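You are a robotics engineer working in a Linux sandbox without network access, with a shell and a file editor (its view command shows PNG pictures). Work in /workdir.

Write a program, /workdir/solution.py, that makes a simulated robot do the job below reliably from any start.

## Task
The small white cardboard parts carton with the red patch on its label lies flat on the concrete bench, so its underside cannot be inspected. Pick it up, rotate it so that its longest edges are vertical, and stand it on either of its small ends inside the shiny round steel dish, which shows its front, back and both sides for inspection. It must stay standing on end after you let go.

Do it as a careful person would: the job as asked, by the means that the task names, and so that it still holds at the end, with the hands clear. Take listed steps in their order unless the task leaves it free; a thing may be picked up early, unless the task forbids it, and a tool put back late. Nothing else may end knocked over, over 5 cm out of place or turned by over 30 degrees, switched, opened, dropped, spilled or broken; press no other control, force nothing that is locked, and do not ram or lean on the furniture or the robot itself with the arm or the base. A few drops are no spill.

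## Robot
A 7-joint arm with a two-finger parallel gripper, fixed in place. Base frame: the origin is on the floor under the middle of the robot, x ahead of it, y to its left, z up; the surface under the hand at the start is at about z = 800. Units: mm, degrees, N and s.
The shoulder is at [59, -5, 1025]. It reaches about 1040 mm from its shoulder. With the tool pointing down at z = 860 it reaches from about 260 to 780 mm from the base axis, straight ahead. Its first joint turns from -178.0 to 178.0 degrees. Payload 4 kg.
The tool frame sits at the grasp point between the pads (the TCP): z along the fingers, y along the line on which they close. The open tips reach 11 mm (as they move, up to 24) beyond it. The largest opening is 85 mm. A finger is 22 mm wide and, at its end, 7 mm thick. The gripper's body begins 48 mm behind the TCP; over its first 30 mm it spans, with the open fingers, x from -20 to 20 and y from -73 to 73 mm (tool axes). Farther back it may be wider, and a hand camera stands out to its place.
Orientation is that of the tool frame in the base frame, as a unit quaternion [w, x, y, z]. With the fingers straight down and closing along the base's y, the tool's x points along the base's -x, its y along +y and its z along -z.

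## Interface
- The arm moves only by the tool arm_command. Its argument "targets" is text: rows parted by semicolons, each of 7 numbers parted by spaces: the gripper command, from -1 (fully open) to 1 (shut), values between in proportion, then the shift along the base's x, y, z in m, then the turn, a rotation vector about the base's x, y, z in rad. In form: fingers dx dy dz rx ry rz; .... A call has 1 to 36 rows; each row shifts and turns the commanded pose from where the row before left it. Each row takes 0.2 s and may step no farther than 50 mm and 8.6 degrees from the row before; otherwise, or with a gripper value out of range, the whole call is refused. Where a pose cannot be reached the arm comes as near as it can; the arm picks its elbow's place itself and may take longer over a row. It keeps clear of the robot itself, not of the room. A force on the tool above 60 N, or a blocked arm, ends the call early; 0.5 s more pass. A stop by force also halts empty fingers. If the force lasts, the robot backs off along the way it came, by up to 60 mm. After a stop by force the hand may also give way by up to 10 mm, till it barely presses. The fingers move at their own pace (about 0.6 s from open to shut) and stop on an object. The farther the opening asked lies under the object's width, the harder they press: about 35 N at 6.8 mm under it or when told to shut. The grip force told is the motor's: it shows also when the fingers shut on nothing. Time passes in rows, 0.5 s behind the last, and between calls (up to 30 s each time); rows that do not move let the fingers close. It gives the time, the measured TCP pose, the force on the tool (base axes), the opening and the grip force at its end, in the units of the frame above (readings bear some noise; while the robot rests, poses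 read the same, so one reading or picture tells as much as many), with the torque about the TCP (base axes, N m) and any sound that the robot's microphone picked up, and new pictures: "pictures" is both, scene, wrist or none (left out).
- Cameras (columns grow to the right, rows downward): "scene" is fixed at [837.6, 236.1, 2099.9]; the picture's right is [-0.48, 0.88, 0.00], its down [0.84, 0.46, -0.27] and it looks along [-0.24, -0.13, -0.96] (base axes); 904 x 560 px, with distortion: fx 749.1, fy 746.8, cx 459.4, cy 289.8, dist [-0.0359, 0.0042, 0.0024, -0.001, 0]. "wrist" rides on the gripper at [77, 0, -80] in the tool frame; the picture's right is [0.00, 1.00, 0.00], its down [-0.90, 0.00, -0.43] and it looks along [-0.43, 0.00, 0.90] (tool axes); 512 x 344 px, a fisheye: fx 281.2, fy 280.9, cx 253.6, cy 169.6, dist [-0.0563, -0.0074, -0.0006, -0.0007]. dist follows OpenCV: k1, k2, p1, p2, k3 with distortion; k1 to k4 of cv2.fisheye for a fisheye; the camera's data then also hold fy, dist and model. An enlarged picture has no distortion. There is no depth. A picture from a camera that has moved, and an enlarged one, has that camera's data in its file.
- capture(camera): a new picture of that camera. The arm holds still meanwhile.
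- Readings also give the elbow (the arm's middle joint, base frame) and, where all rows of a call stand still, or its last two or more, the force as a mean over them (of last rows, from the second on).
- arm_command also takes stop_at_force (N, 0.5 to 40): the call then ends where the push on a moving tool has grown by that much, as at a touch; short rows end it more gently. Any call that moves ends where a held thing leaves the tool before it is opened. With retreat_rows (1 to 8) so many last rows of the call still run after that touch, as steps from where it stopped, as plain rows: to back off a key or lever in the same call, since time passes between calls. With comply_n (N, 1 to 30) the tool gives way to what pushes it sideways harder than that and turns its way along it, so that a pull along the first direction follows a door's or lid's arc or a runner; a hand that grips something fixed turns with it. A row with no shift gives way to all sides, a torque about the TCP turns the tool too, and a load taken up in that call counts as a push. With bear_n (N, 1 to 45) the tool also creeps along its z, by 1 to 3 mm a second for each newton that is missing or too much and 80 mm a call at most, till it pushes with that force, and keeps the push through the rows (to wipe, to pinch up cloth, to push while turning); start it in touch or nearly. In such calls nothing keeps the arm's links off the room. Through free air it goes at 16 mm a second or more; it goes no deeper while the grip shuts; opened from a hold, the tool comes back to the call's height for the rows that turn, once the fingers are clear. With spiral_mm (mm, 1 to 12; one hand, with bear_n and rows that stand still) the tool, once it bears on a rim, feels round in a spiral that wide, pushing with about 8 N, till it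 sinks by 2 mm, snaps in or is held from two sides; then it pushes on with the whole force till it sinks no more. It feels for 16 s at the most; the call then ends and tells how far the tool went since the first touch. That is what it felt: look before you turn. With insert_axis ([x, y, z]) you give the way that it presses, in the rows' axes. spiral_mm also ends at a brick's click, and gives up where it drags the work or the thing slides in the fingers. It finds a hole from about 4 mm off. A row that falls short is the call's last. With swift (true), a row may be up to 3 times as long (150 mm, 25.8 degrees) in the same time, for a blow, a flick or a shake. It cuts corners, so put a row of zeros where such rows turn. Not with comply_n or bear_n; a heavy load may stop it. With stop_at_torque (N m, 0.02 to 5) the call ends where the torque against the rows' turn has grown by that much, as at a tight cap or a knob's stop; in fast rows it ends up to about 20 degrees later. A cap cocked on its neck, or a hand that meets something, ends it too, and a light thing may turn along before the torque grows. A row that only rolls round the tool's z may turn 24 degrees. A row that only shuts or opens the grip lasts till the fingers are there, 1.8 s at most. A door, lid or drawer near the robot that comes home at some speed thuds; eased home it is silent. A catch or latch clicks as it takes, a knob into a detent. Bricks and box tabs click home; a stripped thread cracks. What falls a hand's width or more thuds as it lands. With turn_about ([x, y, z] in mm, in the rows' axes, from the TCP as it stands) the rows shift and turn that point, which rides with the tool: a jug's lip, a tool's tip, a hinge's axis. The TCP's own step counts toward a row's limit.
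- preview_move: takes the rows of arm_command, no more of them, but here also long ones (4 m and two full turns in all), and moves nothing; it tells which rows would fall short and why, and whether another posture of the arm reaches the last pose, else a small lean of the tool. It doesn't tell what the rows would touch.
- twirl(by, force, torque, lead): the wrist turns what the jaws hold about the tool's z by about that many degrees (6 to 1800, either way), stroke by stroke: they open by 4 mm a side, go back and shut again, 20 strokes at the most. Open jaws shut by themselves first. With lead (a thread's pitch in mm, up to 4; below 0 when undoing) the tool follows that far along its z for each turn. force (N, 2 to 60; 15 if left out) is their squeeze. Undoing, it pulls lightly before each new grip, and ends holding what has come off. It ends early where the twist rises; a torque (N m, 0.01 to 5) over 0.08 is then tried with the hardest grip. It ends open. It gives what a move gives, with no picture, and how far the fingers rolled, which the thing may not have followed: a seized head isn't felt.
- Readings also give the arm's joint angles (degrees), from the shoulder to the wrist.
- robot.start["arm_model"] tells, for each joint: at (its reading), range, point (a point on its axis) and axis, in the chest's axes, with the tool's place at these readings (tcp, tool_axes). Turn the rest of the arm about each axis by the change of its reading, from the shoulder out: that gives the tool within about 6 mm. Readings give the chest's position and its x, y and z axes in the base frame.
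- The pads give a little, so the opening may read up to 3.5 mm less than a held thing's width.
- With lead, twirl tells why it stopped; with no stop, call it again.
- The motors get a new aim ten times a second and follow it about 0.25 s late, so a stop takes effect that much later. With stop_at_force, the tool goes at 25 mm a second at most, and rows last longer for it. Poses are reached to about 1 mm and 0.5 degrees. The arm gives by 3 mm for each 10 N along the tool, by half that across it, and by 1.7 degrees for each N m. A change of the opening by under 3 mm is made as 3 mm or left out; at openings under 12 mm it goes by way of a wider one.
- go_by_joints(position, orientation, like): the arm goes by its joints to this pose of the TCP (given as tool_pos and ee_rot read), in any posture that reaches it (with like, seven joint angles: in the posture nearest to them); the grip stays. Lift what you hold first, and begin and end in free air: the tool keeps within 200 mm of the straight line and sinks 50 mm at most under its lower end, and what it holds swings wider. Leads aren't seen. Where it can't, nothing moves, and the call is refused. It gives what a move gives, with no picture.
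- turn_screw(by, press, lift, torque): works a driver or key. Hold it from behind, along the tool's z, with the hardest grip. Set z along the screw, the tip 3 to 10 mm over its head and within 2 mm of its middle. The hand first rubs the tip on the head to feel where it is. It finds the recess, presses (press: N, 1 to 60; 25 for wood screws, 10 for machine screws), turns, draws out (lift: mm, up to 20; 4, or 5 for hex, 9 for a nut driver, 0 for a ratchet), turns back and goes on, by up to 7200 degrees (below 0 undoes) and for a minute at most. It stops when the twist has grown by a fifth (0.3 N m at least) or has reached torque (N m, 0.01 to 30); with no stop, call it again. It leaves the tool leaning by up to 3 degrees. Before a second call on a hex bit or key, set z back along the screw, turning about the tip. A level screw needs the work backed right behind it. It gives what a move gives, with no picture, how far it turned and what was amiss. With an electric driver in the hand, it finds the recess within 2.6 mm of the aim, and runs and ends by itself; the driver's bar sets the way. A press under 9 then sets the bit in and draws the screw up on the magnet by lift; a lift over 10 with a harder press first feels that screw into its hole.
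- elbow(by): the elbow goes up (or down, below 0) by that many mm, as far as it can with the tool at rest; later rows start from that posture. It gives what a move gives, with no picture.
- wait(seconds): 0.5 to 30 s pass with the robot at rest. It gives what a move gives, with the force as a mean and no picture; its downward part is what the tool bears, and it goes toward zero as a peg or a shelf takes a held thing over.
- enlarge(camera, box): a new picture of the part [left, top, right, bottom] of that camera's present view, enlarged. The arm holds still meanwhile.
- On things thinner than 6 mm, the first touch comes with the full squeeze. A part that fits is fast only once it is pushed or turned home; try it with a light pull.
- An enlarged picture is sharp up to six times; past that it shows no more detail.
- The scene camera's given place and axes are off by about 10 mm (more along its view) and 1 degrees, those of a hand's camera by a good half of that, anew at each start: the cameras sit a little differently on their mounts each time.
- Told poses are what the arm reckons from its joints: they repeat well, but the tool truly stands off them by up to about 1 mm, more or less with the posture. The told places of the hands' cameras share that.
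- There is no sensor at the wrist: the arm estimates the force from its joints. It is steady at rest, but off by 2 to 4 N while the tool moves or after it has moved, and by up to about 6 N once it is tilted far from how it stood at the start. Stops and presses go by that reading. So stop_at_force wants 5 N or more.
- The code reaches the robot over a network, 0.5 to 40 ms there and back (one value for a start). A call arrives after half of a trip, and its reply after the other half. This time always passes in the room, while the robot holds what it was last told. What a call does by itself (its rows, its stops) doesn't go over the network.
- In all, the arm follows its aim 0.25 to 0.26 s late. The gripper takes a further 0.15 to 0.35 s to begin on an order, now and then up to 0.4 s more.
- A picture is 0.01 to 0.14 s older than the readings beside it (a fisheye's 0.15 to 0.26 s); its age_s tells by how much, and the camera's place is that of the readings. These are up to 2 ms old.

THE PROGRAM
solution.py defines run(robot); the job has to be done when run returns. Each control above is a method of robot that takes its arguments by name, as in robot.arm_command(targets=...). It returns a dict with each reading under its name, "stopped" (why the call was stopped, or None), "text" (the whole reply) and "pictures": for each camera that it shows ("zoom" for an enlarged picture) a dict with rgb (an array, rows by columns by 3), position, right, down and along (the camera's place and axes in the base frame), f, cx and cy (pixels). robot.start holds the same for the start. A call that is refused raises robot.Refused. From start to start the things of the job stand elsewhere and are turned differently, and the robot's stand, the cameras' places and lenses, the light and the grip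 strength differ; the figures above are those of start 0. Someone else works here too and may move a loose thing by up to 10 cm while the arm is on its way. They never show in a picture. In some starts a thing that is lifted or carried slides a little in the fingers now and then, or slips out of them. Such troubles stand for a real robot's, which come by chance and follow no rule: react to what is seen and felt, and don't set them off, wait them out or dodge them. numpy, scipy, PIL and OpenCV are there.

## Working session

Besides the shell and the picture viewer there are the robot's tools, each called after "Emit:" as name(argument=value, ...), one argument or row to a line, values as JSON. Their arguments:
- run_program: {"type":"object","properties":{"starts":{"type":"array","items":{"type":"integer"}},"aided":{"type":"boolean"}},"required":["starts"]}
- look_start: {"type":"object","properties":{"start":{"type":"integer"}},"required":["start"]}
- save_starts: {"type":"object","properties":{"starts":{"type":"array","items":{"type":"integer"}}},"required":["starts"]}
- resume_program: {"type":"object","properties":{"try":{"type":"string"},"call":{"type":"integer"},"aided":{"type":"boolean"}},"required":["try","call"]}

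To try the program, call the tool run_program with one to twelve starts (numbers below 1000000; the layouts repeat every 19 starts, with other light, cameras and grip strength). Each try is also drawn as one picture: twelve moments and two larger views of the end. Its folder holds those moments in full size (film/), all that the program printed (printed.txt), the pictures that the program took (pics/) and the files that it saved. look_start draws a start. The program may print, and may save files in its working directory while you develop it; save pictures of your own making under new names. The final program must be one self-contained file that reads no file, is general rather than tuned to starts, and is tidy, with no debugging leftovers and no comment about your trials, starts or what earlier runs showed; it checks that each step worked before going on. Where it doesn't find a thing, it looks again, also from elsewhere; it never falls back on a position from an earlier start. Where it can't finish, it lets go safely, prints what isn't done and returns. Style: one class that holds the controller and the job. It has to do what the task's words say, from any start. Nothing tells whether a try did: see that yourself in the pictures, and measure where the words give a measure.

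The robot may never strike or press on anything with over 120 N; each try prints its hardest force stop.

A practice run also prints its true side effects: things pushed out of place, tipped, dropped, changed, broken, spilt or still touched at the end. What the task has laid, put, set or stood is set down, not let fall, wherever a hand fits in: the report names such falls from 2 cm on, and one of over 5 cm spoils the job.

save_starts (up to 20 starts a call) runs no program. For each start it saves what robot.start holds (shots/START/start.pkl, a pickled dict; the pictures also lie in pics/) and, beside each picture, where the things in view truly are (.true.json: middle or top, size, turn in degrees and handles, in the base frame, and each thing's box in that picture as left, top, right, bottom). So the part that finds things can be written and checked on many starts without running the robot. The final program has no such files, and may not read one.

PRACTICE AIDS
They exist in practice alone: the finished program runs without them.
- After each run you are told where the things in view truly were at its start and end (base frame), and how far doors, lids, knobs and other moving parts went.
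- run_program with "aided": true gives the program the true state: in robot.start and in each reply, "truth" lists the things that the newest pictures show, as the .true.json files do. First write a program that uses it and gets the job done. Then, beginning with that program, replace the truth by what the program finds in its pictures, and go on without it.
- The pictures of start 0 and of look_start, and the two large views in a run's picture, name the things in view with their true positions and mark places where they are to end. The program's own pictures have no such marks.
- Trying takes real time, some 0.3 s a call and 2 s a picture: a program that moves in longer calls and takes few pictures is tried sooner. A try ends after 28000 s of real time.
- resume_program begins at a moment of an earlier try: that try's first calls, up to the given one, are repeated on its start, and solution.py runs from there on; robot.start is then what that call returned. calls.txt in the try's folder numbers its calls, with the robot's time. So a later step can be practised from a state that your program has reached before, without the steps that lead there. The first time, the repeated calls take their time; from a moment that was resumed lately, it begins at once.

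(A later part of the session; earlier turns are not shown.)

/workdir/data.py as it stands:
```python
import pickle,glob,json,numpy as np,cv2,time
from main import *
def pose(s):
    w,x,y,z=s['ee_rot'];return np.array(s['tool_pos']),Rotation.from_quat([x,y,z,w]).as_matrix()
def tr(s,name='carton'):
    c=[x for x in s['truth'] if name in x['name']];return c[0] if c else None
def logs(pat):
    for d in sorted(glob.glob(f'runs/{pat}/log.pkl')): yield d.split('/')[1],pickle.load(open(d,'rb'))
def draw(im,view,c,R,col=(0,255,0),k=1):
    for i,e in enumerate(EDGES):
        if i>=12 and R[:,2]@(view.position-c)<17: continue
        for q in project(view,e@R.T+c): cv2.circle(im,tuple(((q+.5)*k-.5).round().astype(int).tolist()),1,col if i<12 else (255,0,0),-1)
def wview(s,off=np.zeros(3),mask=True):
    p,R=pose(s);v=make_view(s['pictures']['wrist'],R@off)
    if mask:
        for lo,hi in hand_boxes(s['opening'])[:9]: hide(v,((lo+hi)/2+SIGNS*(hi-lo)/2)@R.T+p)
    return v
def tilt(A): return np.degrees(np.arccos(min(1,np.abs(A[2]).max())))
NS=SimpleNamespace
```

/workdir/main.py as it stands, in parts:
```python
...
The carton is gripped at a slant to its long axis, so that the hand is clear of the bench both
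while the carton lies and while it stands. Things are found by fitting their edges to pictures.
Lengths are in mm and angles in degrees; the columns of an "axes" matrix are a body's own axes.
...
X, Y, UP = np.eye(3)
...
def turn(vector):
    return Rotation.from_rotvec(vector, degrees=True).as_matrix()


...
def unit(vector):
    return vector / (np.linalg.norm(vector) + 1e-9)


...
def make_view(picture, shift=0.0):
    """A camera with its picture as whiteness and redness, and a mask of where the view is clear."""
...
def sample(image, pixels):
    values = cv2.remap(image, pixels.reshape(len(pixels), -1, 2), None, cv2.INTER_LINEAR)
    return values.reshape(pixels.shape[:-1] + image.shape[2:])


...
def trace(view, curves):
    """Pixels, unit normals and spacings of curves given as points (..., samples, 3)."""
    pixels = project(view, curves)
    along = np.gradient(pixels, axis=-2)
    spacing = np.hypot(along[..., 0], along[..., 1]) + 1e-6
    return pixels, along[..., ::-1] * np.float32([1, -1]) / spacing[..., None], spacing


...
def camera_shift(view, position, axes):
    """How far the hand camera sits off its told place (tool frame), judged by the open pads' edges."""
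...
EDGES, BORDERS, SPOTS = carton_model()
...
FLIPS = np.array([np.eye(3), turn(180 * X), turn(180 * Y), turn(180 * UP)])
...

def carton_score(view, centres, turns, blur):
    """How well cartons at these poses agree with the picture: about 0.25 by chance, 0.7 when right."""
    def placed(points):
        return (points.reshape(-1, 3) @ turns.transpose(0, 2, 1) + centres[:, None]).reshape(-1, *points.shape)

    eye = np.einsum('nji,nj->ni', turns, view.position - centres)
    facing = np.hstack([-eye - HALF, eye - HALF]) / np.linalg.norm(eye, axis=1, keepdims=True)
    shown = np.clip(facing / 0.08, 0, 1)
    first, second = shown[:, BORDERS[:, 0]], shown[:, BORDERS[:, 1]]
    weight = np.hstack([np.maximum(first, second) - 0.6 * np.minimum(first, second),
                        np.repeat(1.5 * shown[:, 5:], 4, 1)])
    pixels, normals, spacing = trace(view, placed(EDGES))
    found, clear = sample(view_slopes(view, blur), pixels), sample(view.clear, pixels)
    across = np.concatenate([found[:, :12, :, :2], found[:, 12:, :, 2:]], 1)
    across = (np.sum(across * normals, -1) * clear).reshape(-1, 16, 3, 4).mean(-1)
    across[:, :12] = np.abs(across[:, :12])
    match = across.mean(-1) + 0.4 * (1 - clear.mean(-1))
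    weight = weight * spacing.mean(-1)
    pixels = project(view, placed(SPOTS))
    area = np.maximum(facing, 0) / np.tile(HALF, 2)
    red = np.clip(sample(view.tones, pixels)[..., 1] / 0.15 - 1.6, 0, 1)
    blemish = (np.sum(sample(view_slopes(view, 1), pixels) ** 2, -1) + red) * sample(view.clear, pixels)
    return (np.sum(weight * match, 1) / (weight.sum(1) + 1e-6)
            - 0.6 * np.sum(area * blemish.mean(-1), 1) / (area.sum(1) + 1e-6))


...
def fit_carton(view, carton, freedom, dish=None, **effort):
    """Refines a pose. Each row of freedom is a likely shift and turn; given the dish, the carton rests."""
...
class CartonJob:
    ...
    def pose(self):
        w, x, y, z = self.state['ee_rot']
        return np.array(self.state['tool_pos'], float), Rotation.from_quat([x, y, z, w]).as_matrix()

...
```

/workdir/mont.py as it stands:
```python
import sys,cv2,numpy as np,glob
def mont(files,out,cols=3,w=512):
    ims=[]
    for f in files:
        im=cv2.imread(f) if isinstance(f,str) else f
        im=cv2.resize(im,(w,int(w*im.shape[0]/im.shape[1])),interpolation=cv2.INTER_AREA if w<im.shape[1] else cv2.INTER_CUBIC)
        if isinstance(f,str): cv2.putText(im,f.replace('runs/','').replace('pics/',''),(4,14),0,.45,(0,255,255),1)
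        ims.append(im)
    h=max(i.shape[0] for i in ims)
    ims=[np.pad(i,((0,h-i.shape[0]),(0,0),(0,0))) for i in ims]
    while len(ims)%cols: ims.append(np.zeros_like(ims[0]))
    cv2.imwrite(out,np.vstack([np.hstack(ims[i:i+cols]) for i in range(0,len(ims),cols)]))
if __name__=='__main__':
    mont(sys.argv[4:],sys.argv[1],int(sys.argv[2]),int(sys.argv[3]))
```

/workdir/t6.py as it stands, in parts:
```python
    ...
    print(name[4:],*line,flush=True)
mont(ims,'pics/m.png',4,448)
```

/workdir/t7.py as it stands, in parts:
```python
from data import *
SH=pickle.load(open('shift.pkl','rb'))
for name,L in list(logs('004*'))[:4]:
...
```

View /workdir/runs/009_start13/film.png

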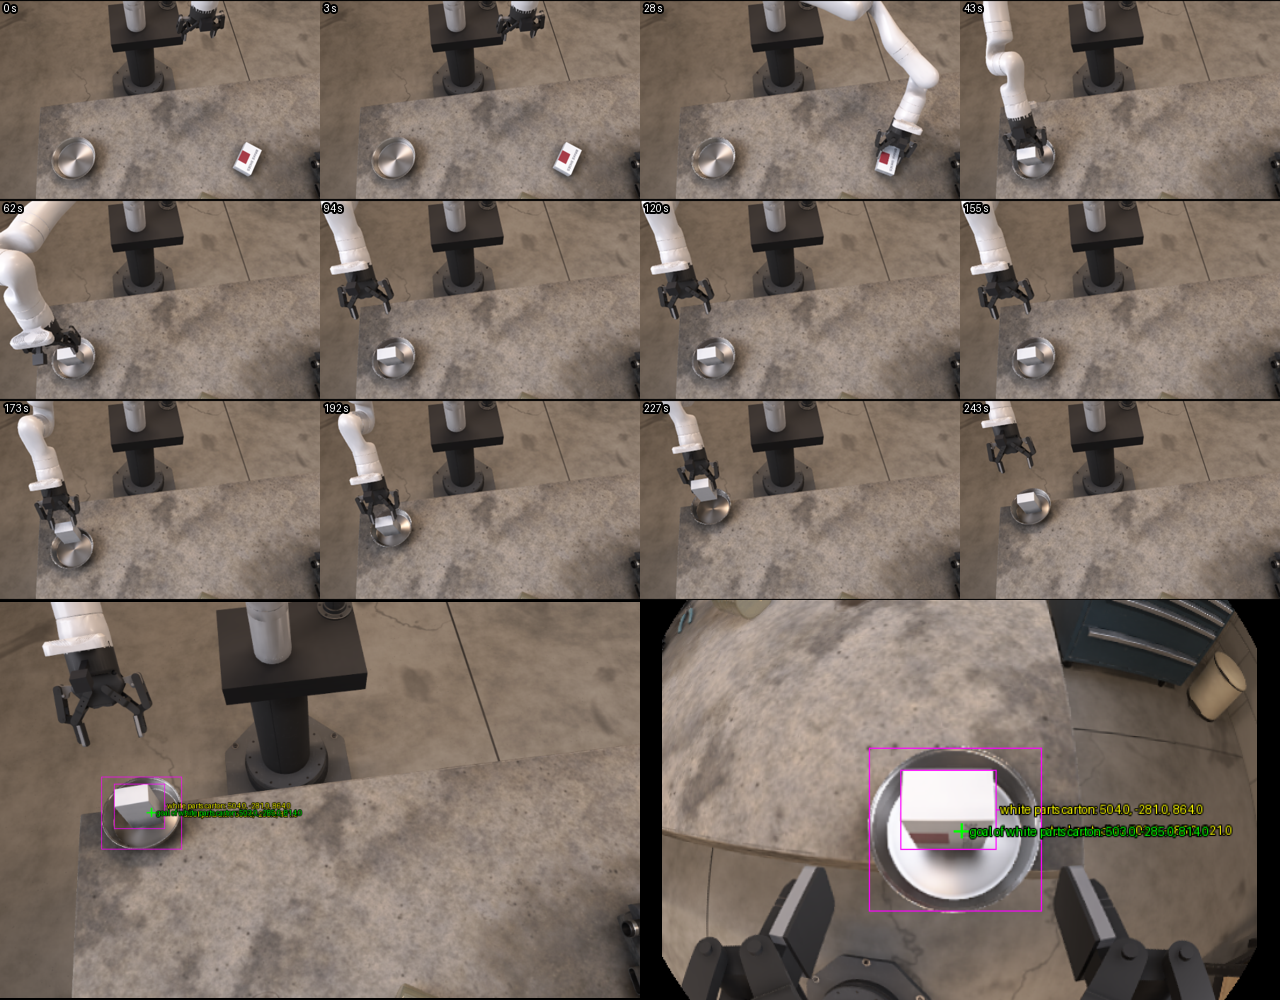

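```bash
cd /workdir; python - <<'E'
s=open('main.py').read()
def rep(a,b):
    global s
    assert s.count(a)==1,(s.count(a),a)
    s=s.replace(a,b)
rep('''    blemish = (np.sum''','''    red[:, 5, 8:12] = 1 - red[:, 5, 8:12]
    blemish = (np.sum''')
open('main.py','w').write(s)
E
cat > sh2.py <<'E'
import sys
from data import *
from mont import mont
def view_log(d):
    L=pickle.load(open(f'runs/{d}/log.pkl','rb'));sh=[]
    for cam,s in L:
        if cam=='wrist':
            if s['opening']>83:
                b,q=camera_shift(make_view(s['pictures']['wrist']),*pose(s))
                if q>.7: sh.append(b)
            yield s,wview(s,np.median(sh or [np.zeros(3)],axis=0)),cam
        else: yield s,make_view(s['pictures']['scene']),cam
if __name__=='__main__':
    ims=[]
    for a in sys.argv[3:]:
        d,ts=a.split(':');ts=[float(t) for t in ts.split(',')]
        L=pickle.load(open(f'runs/{d}/log.pkl','rb'))
        for t in ts:
            cam,s=min(L,key=lambda x:abs(x[1]['time_s']-t));im=s['pictures'][cam]['rgb'][...,::-1].copy()
            cv2.putText(im,f"{d} {s['time_s']:.0f}",(4,16),0,.55,(0,255,255),2);ims.append(im)
    mont(ims,'pics/m.png',int(sys.argv[1]),int(sys.argv[2]))
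E
python sh2.py 4 448 009_start13:18,38,46,50,69,82,161,165,168,172 009_start15:53,81; python t6.py2 2>/dev/null; sed -n 30,200p runs/009_start15/dev.txt | grep -v dish | head -40
```

```text
86 STOP stopped in row 15: the force on the tool changed by as much  [744.3, -235.5, 879.4] [0.1, 1.8, -0.1] 60.1
86 let go; foot z 820.6 [0.1, 1.8, -0.1]
89 left_standing [755, -235, 864] q0.23 tilt1 up0 err[-1, 0, 0] moved 7.1 2.0
93 find W [820, -233, 859] q0.41 tilt39 up2 err[64, 2, -5]
96 find S [736, -231, 864] q0.41 tilt27 up1 err[-20, 4, 0]
109 swing [ 684. -213. 1020.] [ -5.  28.  23.  87. -25.  34.  22.]
110 find W [772, -224, 854] q0.35 tilt26 up2 err[16, 11, -10]
114 find S [736, -228, 864] q0.50 tilt0 up0 err[-20, 7, 0]
121 find W [757, -232, 864] q0.45 tilt0 up0 err[1, 3, 0]
126 find W [722, -174, 864] q0.39 tilt0 up0 err[-34, 61, 0]
130 find S [723, -203, 851] q0.42 tilt22 up2 err[-33, 32, -13]
138 find W [769, -186, 864] q0.35 tilt0 up0 err[13, 49, 0]
142 find S [736, -229, 864] q0.41 tilt28 up1 err[-20, 6, 0]
151 find W [752, 267, 839] q0.29 tilt42 up2 err[-4, 502, -25]
153 find S [736, -231, 864] q0.41 tilt27 up1 err[-20, 4, 0]
160 swing [ 510. -271. 1020.] [ -7.  12.  31. 112. -25.  25.  27.]
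161 find W [498, -445, 818] q0.32 tilt0 up2 err[-258, -210, -46]
165 find S [736, -230, 864] q0.40 tilt28 up1 err[-20, 5, 0]
173 find W [713, -197, 852] q0.46 tilt26 up2 err[-43, 38, -12]
182 swing [ 676. -177. 1027.] [  8.  55.  56.  37. -24.  96. -75.]
183 find W [757, -235, 864] q0.55 tilt0 up0 err[1, 0, 0]
194 swing [ 662. -247. 1032.] [-38.  28.  -4.  90. -50.  37.  77.]
195 find W [757, -232, 864] q0.42 tilt0 up0 err[1, 3, 0]
199 find S [736, -229, 864] q0.41 tilt28 up1 err[-20, 6, 0]
210 find W [850, 224, 836] q0.51 tilt36 up1 err[94, 459, -28]
215 find W [890, 244, 818] q0.32 tilt0 up2 err[134, 479, -46]
217 find S [468, 86, 850] q0.32 tilt0 up0 err[-288, 321, -14]
225 swing [ 660. -351. 1020.] [-10.  35.  38.  79. -40.  42.  31.]
226 find W [694, -226, 864] q0.44 tilt27 up1 err[-62, 9, 0]
230 find S [765, -192, 864] q0.33 tilt0 up0 err[9, 43, 0]
230 SETBACK the carton was not found
237 find W [693, -226, 858] q0.44 tilt20 up1 err[-63, 9, -6]
241 find S [715, -185, 864] q0.37 tilt0 up0 err[-41, 50, 0]
248 find W [771, -224, 854] q0.37 tilt24 up2 err[15, 11, -10]
252 find S [736, -228, 864] q0.50 tilt0 up0 err[-20, 7, 0]
259 find W [757, -232, 864] q0.46 tilt0 up0 err[1, 3, 0]
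265 confirm [756, -234, 864] q0.37 tilt0 up0 err[0, 1, 0] moved 2.6 0.3
269 find W [771, -231, 867] q0.55 tilt19 up0 err[15, 4, 3]
280 swing [ 696. -136. 1041.] [ 41.  49.  68.  78.  -6.  47. -82.]
281 find W [744, -174, 859] q0.38 tilt19 up1 err[-12, 61, -5]
```

View /workdir/pics/m.png

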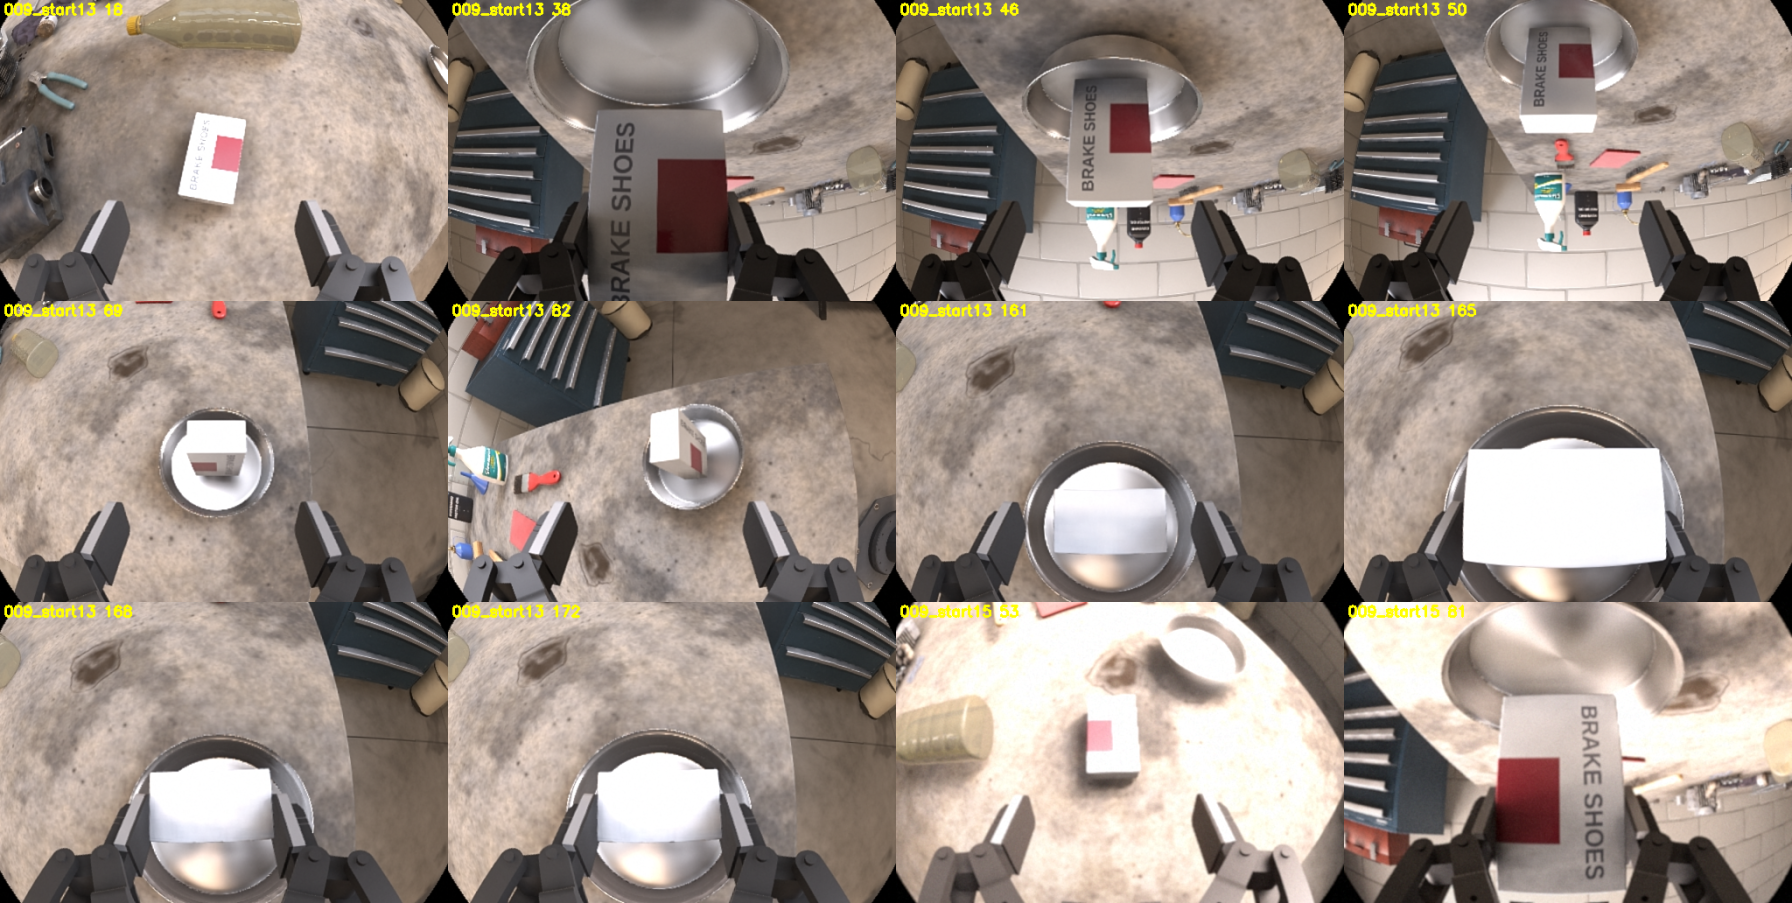

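```bash
cd /workdir; cat > t8.py <<'E'
from sh2 import *
import main,inspect
src=inspect.getsource(main.carton_score).replace('def carton_score','def parts')
i=src.index('    return (np.sum(weight');src=src[:i]+'''    return np.sum(weight * match, 1) / (weight.sum(1) + 1e-6), 0.6*np.sum(area * blemish.mean(-1), 1) / (area.sum(1) + 1e-6), match, weight/weight.sum()'''
exec(src,main.__dict__)
def show(tag,v,f):
    o=[]
    for b in(1,2,3):
        e,bl,m,w=main.parts(v,f.centre[None],f.axes[None],b);o.append(f'{e[0]:.2f}')
    e,bl,m,w=main.parts(v,f.centre[None],f.axes[None],1)
    print(tag,f'q{f.quality:.2f} edges',*o,f'blem {bl[0]:.2f}',' '.join(f'{i}:{a:.1f}' for i,(a,b) in enumerate(zip(m[0],w[0])) if b>.04))
SH=pickle.load(open('shift.pkl','rb'))
FREE=np.diag([2,2,2,1,1,1.])
for name,L in logs('004*'):
    S=dict(L)
    for k in('lifted','near','end'):
        if k not in S or (k!='end' and S[k]['opening']<55): continue
        s=S[k];v=wview(s,SH[name]);p,R=pose(s);A=R@turn(Y*-45);c=np.array(tr(s)['centre'])
        f=max((fit_carton(v,NS(centre=c,axes=A@F),FREE) for F in list(FLIPS)+[F@turn(Y*90) for F in FLIPS[:0]]),key=lambda f:f.quality)
        show(f'{name[4:]} {k} {np.linalg.norm(f.centre-c):.0f}',v,f)
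for d,ts in (('009_start13',(30,36,38,46)),('009_start15',(27,80,81,89))):
    for s,v,cam in view_log(d):
        if round(s['time_s']) in ts:
            p,R=pose(s);A=R@turn(Y*-45);c=np.array(tr(s)['centre'])
            f=max((fit_carton(v,NS(centre=c,axes=A@F),FREE) for F in FLIPS),key=lambda f:f.quality)
            show(f"{d} {s['time_s']:.0f} {np.linalg.norm(f.centre-c):.0f}",v,f)
E
python t8.py
```

```text
start1 lifted 1 q0.53 edges 0.56 0.58 0.58 blem 0.03 3:0.6 4:0.4 7:0.5 10:0.4 12:0.4 13:0.8 14:0.8 15:0.8
start1 near 1 q0.59 edges 0.61 0.62 0.62 blem 0.02 3:0.7 4:0.5 7:0.5 10:0.4 12:0.4 13:0.8 14:0.9 15:0.9
start1 end 3 q0.57 edges 0.65 0.69 0.69 blem 0.07 3:0.9 4:0.5 7:0.5 9:0.6 10:0.0 12:0.7 13:0.8 14:0.9 15:0.8
start10 lifted 1 q0.59 edges 0.61 0.64 0.65 blem 0.01 3:0.8 4:0.6 7:0.5 10:0.4 12:0.4 13:0.8 14:0.8 15:0.8
start11 lifted 1 q0.55 edges 0.60 0.62 0.63 blem 0.04 3:0.4 4:0.4 7:0.5 10:0.8 12:0.5 13:0.8 14:0.8 15:0.7
start11 near 2 q0.52 edges 0.54 0.54 0.54 blem 0.02 3:0.4 4:0.4 7:0.5 10:0.3 12:0.5 13:0.9 14:0.8 15:0.7
start11 end 3 q0.66 edges 0.71 0.72 0.69 blem 0.05 1:0.8 3:0.8 4:0.8 7:0.5 10:0.5 12:0.8 13:0.8 14:0.8 15:0.8
start12 lifted 1 q0.57 edges 0.61 0.63 0.63 blem 0.03 3:0.4 4:0.4 7:0.6 10:0.8 12:0.5 13:0.8 14:0.9 15:0.8
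start12 near 1 q0.51 edges 0.55 0.58 0.58 blem 0.03 3:0.4 4:0.3 7:0.5 10:0.6 12:0.4 13:0.8 14:0.9 15:0.8
start12 end 3 q0.64 edges 0.73 0.76 0.74 blem 0.09 1:0.8 3:0.0 4:0.6 7:0.8 10:0.8 12:0.8 13:0.7 14:0.7 15:0.9
start5 lifted 1 q0.60 edges 0.62 0.64 0.65 blem 0.01 3:0.8 4:0.5 7:0.6 10:0.4 12:0.4 13:0.8 14:0.8 15:0.8
start5 near 1 q0.51 edges 0.57 0.60 0.60 blem 0.05 3:0.7 4:0.4 7:0.4 10:0.4 12:0.5 13:0.7 14:0.8 15:0.9
start5 end 2 q0.52 edges 0.63 0.66 0.63 blem 0.10 3:0.5 4:0.5 7:0.6 9:0.5 10:0.7 12:0.8 13:0.8 14:0.7 15:0.8
start6 lifted 1 q0.57 edges 0.62 0.65 0.65 blem 0.05 3:0.4 4:0.5 7:0.6 10:0.8 12:0.5 13:0.8 14:0.8 15:0.8
start6 near 2 q0.55 edges 0.59 0.59 0.58 blem 0.03 3:0.4 4:0.4 7:0.6 10:0.5 12:0.5 13:0.9 14:0.9 15:0.8
start6 end 2 q0.64 edges 0.73 0.74 0.70 blem 0.08 1:0.8 3:0.5 4:0.7 7:0.6 10:0.7 12:0.8 13:0.8 14:0.8 15:0.8
start7 lifted 3 q0.55 edges 0.58 0.62 0.62 blem 0.02 3:0.4 4:0.4 7:0.5 10:0.8 12:0.5 13:0.8 14:0.8 15:0.7
start7 near 2 q0.53 edges 0.57 0.59 0.58 blem 0.02 3:0.4 4:0.3 7:0.6 10:0.6 12:0.5 13:0.9 14:0.8 15:0.7
start7 end 2 q0.66 edges 0.71 0.74 0.71 blem 0.04 1:0.8 3:0.3 4:0.7 7:0.6 10:0.7 12:0.8 13:0.8 14:0.7 15:0.8
start8 lifted 2 q0.60 edges 0.62 0.65 0.65 blem 0.01 3:0.8 4:0.5 7:0.6 10:0.4 12:0.4 13:0.8 14:0.8 15:0.8
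start8 near 1 q0.52 edges 0.56 0.56 0.54 blem 0.03 3:0.4 4:0.4 7:0.5 10:0.4 12:0.4 13:0.8 14:0.9 15:0.9
start8 end 3 q0.48 edges 0.57 0.61 0.62 blem 0.09 3:0.5 4:0.3 7:0.5 9:0.7 10:0.6 12:0.6 13:0.8 14:0.8 15:0.7
009_start13 30 1 q0.56 edges 0.61 0.63 0.63 blem 0.03 3:0.4 4:0.4 7:0.5 10:0.8 12:0.5 13:0.8 14:0.8 15:0.8
009_start13 36 2 q0.50 edges 0.55 0.57 0.57 blem 0.03 3:0.4 4:0.5 7:0.4 10:0.5 12:0.4 13:0.7 14:0.8 15:0.7
009_start13 38 3 q0.49 edges 0.54 0.57 0.56 blem 0.04 3:0.4 4:0.5 7:0.4 10:0.6 12:0.4 13:0.8 14:0.8 15:0.6
009_start13 46 3 q0.60 edges 0.68 0.68 0.64 blem 0.07 1:0.8 3:0.7 4:0.6 7:0.5 10:0.5 12:0.8 13:0.8 14:0.7 15:0.8
009_start15 27 3 q0.47 edges 0.52 0.56 0.58 blem 0.03 3:0.4 4:0.4 7:0.5 10:0.6 12:0.4 13:0.3 14:0.9 15:0.8
009_start15 80 1 q0.48 edges 0.55 0.57 0.57 blem 0.07 3:0.5 4:0.5 7:0.5 10:0.4 12:0.4 13:0.6 14:0.9 15:0.8
009_start15 81 1 q0.49 edges 0.54 0.58 0.58 blem 0.05 3:0.7 4:0.4 7:0.5 10:0.4 12:0.4 13:0.5 14:0.8 15:0.8
009_start15 89 2 q0.45 edges 0.58 0.62 0.61 blem 0.12 3:0.6 4:0.4 7:0.5 9:0.5 10:0.5 12:0.8 13:0.8 14:0.5 15:0.8
```

```bash
cd /workdir; cat > t9.py <<'E'
from sh2 import *
SH=pickle.load(open('shift.pkl','rb'))
def go(tag,s,v):
    p,R=pose(s);A=R@turn(Y*-45);t=tr(s);c=np.array(t['centre']);x,y,z=R.T
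    F=FLIPS[carton_score(v,np.tile(c,(4,1)),A@FLIPS,4).argmax()];A=A@F
    fr=np.array([np.r_[4*x,0,0,0],np.r_[4*z,0,0,0],np.r_[y,0,0,0]])
    print(tag,'tilt',t['tilt'],'rel',((c-p)@R).round(),*['%.2f'%fit_carton(v,NS(centre=c,axes=turn(y*a)@A),fr,crowd=80).quality for a in range(-12,13,3)])
for name,L in logs('004*'):
    S=dict(L)
    for k in('lifted','near','over'):
        if k not in S or S[k]['opening']<55: continue
        go(name[4:]+k,S[k],wview(S[k],SH[name]))
for d,ts in (('009_start0',(32,37,39)),('009_start13',(30,36,38,168,170,172)),('009_start15',(27,74,80,81))):
    for s,v,cam in view_log(d):
        if round(s['time_s']) in ts and s['opening']<70: go(f"{d} {s['time_s']:.0f}",s,v)
E
python t9.py
```

```text
start1lifted tilt 1 rel [ 1. -0. 12.] 0.42 0.39 0.42 0.47 0.49 0.47 0.47 0.43 0.43
start1near tilt 90 rel [-0.  0. 13.] 0.45 0.47 0.52 0.58 0.59 0.53 0.46 0.39 0.40
start1over tilt 90 rel [ 0.  0. 12.] 0.45 0.46 0.50 0.56 0.56 0.50 0.40 0.43 0.44
start10lifted tilt 0 rel [ 0.  0. 12.] 0.45 0.47 0.50 0.54 0.55 0.50 0.47 0.47 0.46
start11lifted tilt 1 rel [-1.  0. 11.] 0.42 0.44 0.45 0.47 0.53 0.55 0.52 0.47 0.42
start11near tilt 91 rel [-1.  0. 12.] 0.42 0.42 0.44 0.46 0.50 0.51 0.48 0.45 0.42
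start11over tilt 90 rel [-1.  0. 11.] 0.42 0.43 0.46 0.48 0.52 0.54 0.51 0.47 0.42
start12lifted tilt 0 rel [-0. -0. 10.] 0.46 0.46 0.47 0.51 0.54 0.57 0.57 0.54 0.51
start12near tilt 90 rel [-0.  0. 11.] 0.44 0.41 0.45 0.48 0.50 0.50 0.51 0.47 0.45
start12over tilt 90 rel [-1. -0. 10.] 0.42 0.43 0.45 0.49 0.51 0.52 0.52 0.50 0.46
start5lifted tilt 0 rel [-0.  0. 11.] 0.44 0.49 0.53 0.58 0.59 0.54 0.51 0.50 0.46
start5near tilt 91 rel [ 5.  0. 16.] 0.38 0.41 0.50 0.51 0.49 0.40 0.46 0.41 0.40
start5over tilt 91 rel [ 5.  0. 16.] 0.43 0.41 0.48 0.52 0.49 0.50 0.49 0.45 0.39
start6lifted tilt 0 rel [ 1. -0. 11.] 0.43 0.45 0.41 0.46 0.49 0.51 0.53 0.50 0.46
start6near tilt 90 rel [ 0. -1. 12.] 0.40 0.43 0.43 0.42 0.49 0.52 0.49 0.45 0.44
start6over tilt 90 rel [ 1.  0. 11.] 0.42 0.44 0.45 0.45 0.52 0.53 0.51 0.49 0.43
start7lifted tilt 0 rel [-0. -0. 12.] 0.43 0.45 0.47 0.50 0.55 0.55 0.54 0.50 0.47
start7near tilt 90 rel [-2. -0. 13.] 0.44 0.46 0.45 0.48 0.51 0.52 0.50 0.46 0.47
start7over tilt 90 rel [-2. -1. 12.] 0.43 0.44 0.44 0.50 0.54 0.56 0.53 0.48 0.44
start8lifted tilt 0 rel [ 1. -0. 11.] 0.48 0.50 0.57 0.61 0.58 0.53 0.52 0.49 0.47
start8near tilt 90 rel [ 1. -0. 11.] 0.46 0.46 0.49 0.51 0.50 0.49 0.45 0.41 0.40
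start8over tilt 90 rel [-0. -1. 11.] 0.40 0.44 0.52 0.55 0.53 0.51 0.50 0.45 0.42
009_start0 32 tilt 0 rel [ 0. -0. 11.] 0.42 0.45 0.48 0.49 0.55 0.57 0.56 0.51 0.47
009_start0 37 tilt 92 rel [-0.  0. 12.] 0.43 0.47 0.49 0.52 0.54 0.56 0.55 0.50 0.45
009_start0 39 tilt 93 rel [ 0.  1. 12.] 0.41 0.45 0.46 0.50 0.54 0.57 0.57 0.53 0.47
009_start13 30 tilt 0 rel [-2.  1. 12.] 0.43 0.44 0.47 0.48 0.53 0.56 0.56 0.53 0.47
009_start13 36 tilt 90 rel [-1. -1. 11.] 0.44 0.47 0.48 0.41 0.46 0.51 0.52 0.50 0.45
009_start13 38 tilt 89 rel [-1. -1. 12.] 0.40 0.43 0.44 0.43 0.47 0.51 0.51 0.48 0.44
009_start13 168 tilt 90 rel [-30.   0.  49.] 0.16 0.16 0.15 0.14 0.18 0.18 0.19 0.18 0.17
009_start13 170 tilt 90 rel [-30.   0.  49.] 0.13 0.15 0.15 0.15 0.16 0.20 0.21 0.16 0.16
009_start13 172 tilt 89 rel [-31.  -1.  49.] 0.20 0.20 0.20 0.18 0.17 0.15 0.13 0.17 0.19
009_start15 27 tilt 0 rel [-1.  1.  9.] 0.41 0.42 0.43 0.42 0.44 0.46 0.49 0.53 0.53
009_start15 74 tilt 0 rel [-3. -0.  9.] 0.45 0.47 0.47 0.51 0.52 0.51 0.48 0.49 0.49
009_start15 80 tilt 89 rel [ 3. -1. 19.] 0.43 0.43 0.45 0.45 0.47 0.48 0.49 0.47 0.45
009_start15 81 tilt 89 rel [ 3. -1. 19.] 0.44 0.48 0.45 0.49 0.47 0.49 0.47 0.48 0.46
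```

```bash
cd /workdir; cat > t10.py <<'E'
from data import *
import main
SH=pickle.load(open('shift.pkl','rb'));E0=main.EDGES.copy();res=[]
for name,L in logs('00[45]*'):
    S=dict(L)
    if name not in SH or tr(S['hover'])['centre']!=tr(S['low'])['centre']: continue
    s=S['low'];v=wview(s,SH[name]);t=tr(s);c=np.array(t['centre'])+.5*UP;A=turn(UP*t['yaw'])
    f=fit_carton(v,NS(centre=c,axes=A),np.diag([2,2,2,.3,.3,1]),crowd=300)
    # offsets of each top edge along its in-plane normal
    row=[]
    for i in (3,4,7,10,12,13,14,15):
        e=E0[i];d=unit(e[-1]-e[0]);n=np.cross(UP,d);n=n*np.sign(n.sum());offs=np.arange(-3,3.01,.1)
        P=(e[None]+offs[:,None,None]*n)@f.axes.T+f.centre
        px,nn,_=trace(v,P[:,None]);sm=cv2.GaussianBlur(v.tones,(0,0),1);g=np.dstack([cv2.Sobel(sm[...,int(i>=12)],cv2.CV_32F,*d) for d in((1,0),(0,1))])
        if i<12:
            lin=np.exp(v.tones[...,0]);sm=cv2.GaussianBlur(lin,(0,0),1);g=np.dstack([cv2.Sobel(sm,cv2.CV_32F,*d) for d in((1,0),(0,1))])
        r=np.abs(np.sum(sample(g,px)*nn,-1).mean((1,2)));row.append(offs[r.argmax()])
    res.append(row)
print([ (E0[i].mean(0)).round().tolist() for i in (3,4,7,10,12,13,14,15)]);print(np.round(res,1));print(np.median(res,0).round(2))
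E
python t10.py
```

```text
[[-50.0, -0.0, 18.0], [-0.0, -30.0, 18.0], [-0.0, 30.0, 18.0], [50.0, -0.0, 18.0], [6.0, -30.0, 18.0], [26.0, -15.0, 18.0], [6.0, 0.0, 18.0], [-14.0, -15.0, 18.0]]
[[ 0.4  0.3  0.   0.2 -0.3 -0.8 -0.2 -0.3]
 [ 0.3  0.2  0.   0.6  0.  -0.7 -0.4 -0.2]
 [ 0.2 -0.5 -0.1  0.2  0.2 -0.7 -0.1 -0.4]
 [ 0.3 -0.3  0.   0.5  0.2 -0.4 -0.1 -0.6]
 [ 0.3  0.  -0.1  0.2  0.2 -0.9 -0.1 -0.4]
 [ 0.5  0.1 -0.1  0.3 -0.2 -0.7  0.  -0.5]
 [ 0.5  0.4  0.   0.2 -0.4 -0.6 -0.2 -0.5]
 [ 0.2  0.2  0.   0.2  0.2 -0.9 -0.1 -0.3]
 [ 0.3 -0.6  0.   0.7  0.6 -1.  -0.1 -0.6]
 [ 0.5  0.5  0.   0.   0.1 -0.6 -0.3 -0.3]
 [ 0.1 -0.4 -0.1  0.1  0.1 -0.7 -0.4 -0.1]]
[ 0.3  0.1  0.   0.2  0.1 -0.7 -0.1 -0.4]
```

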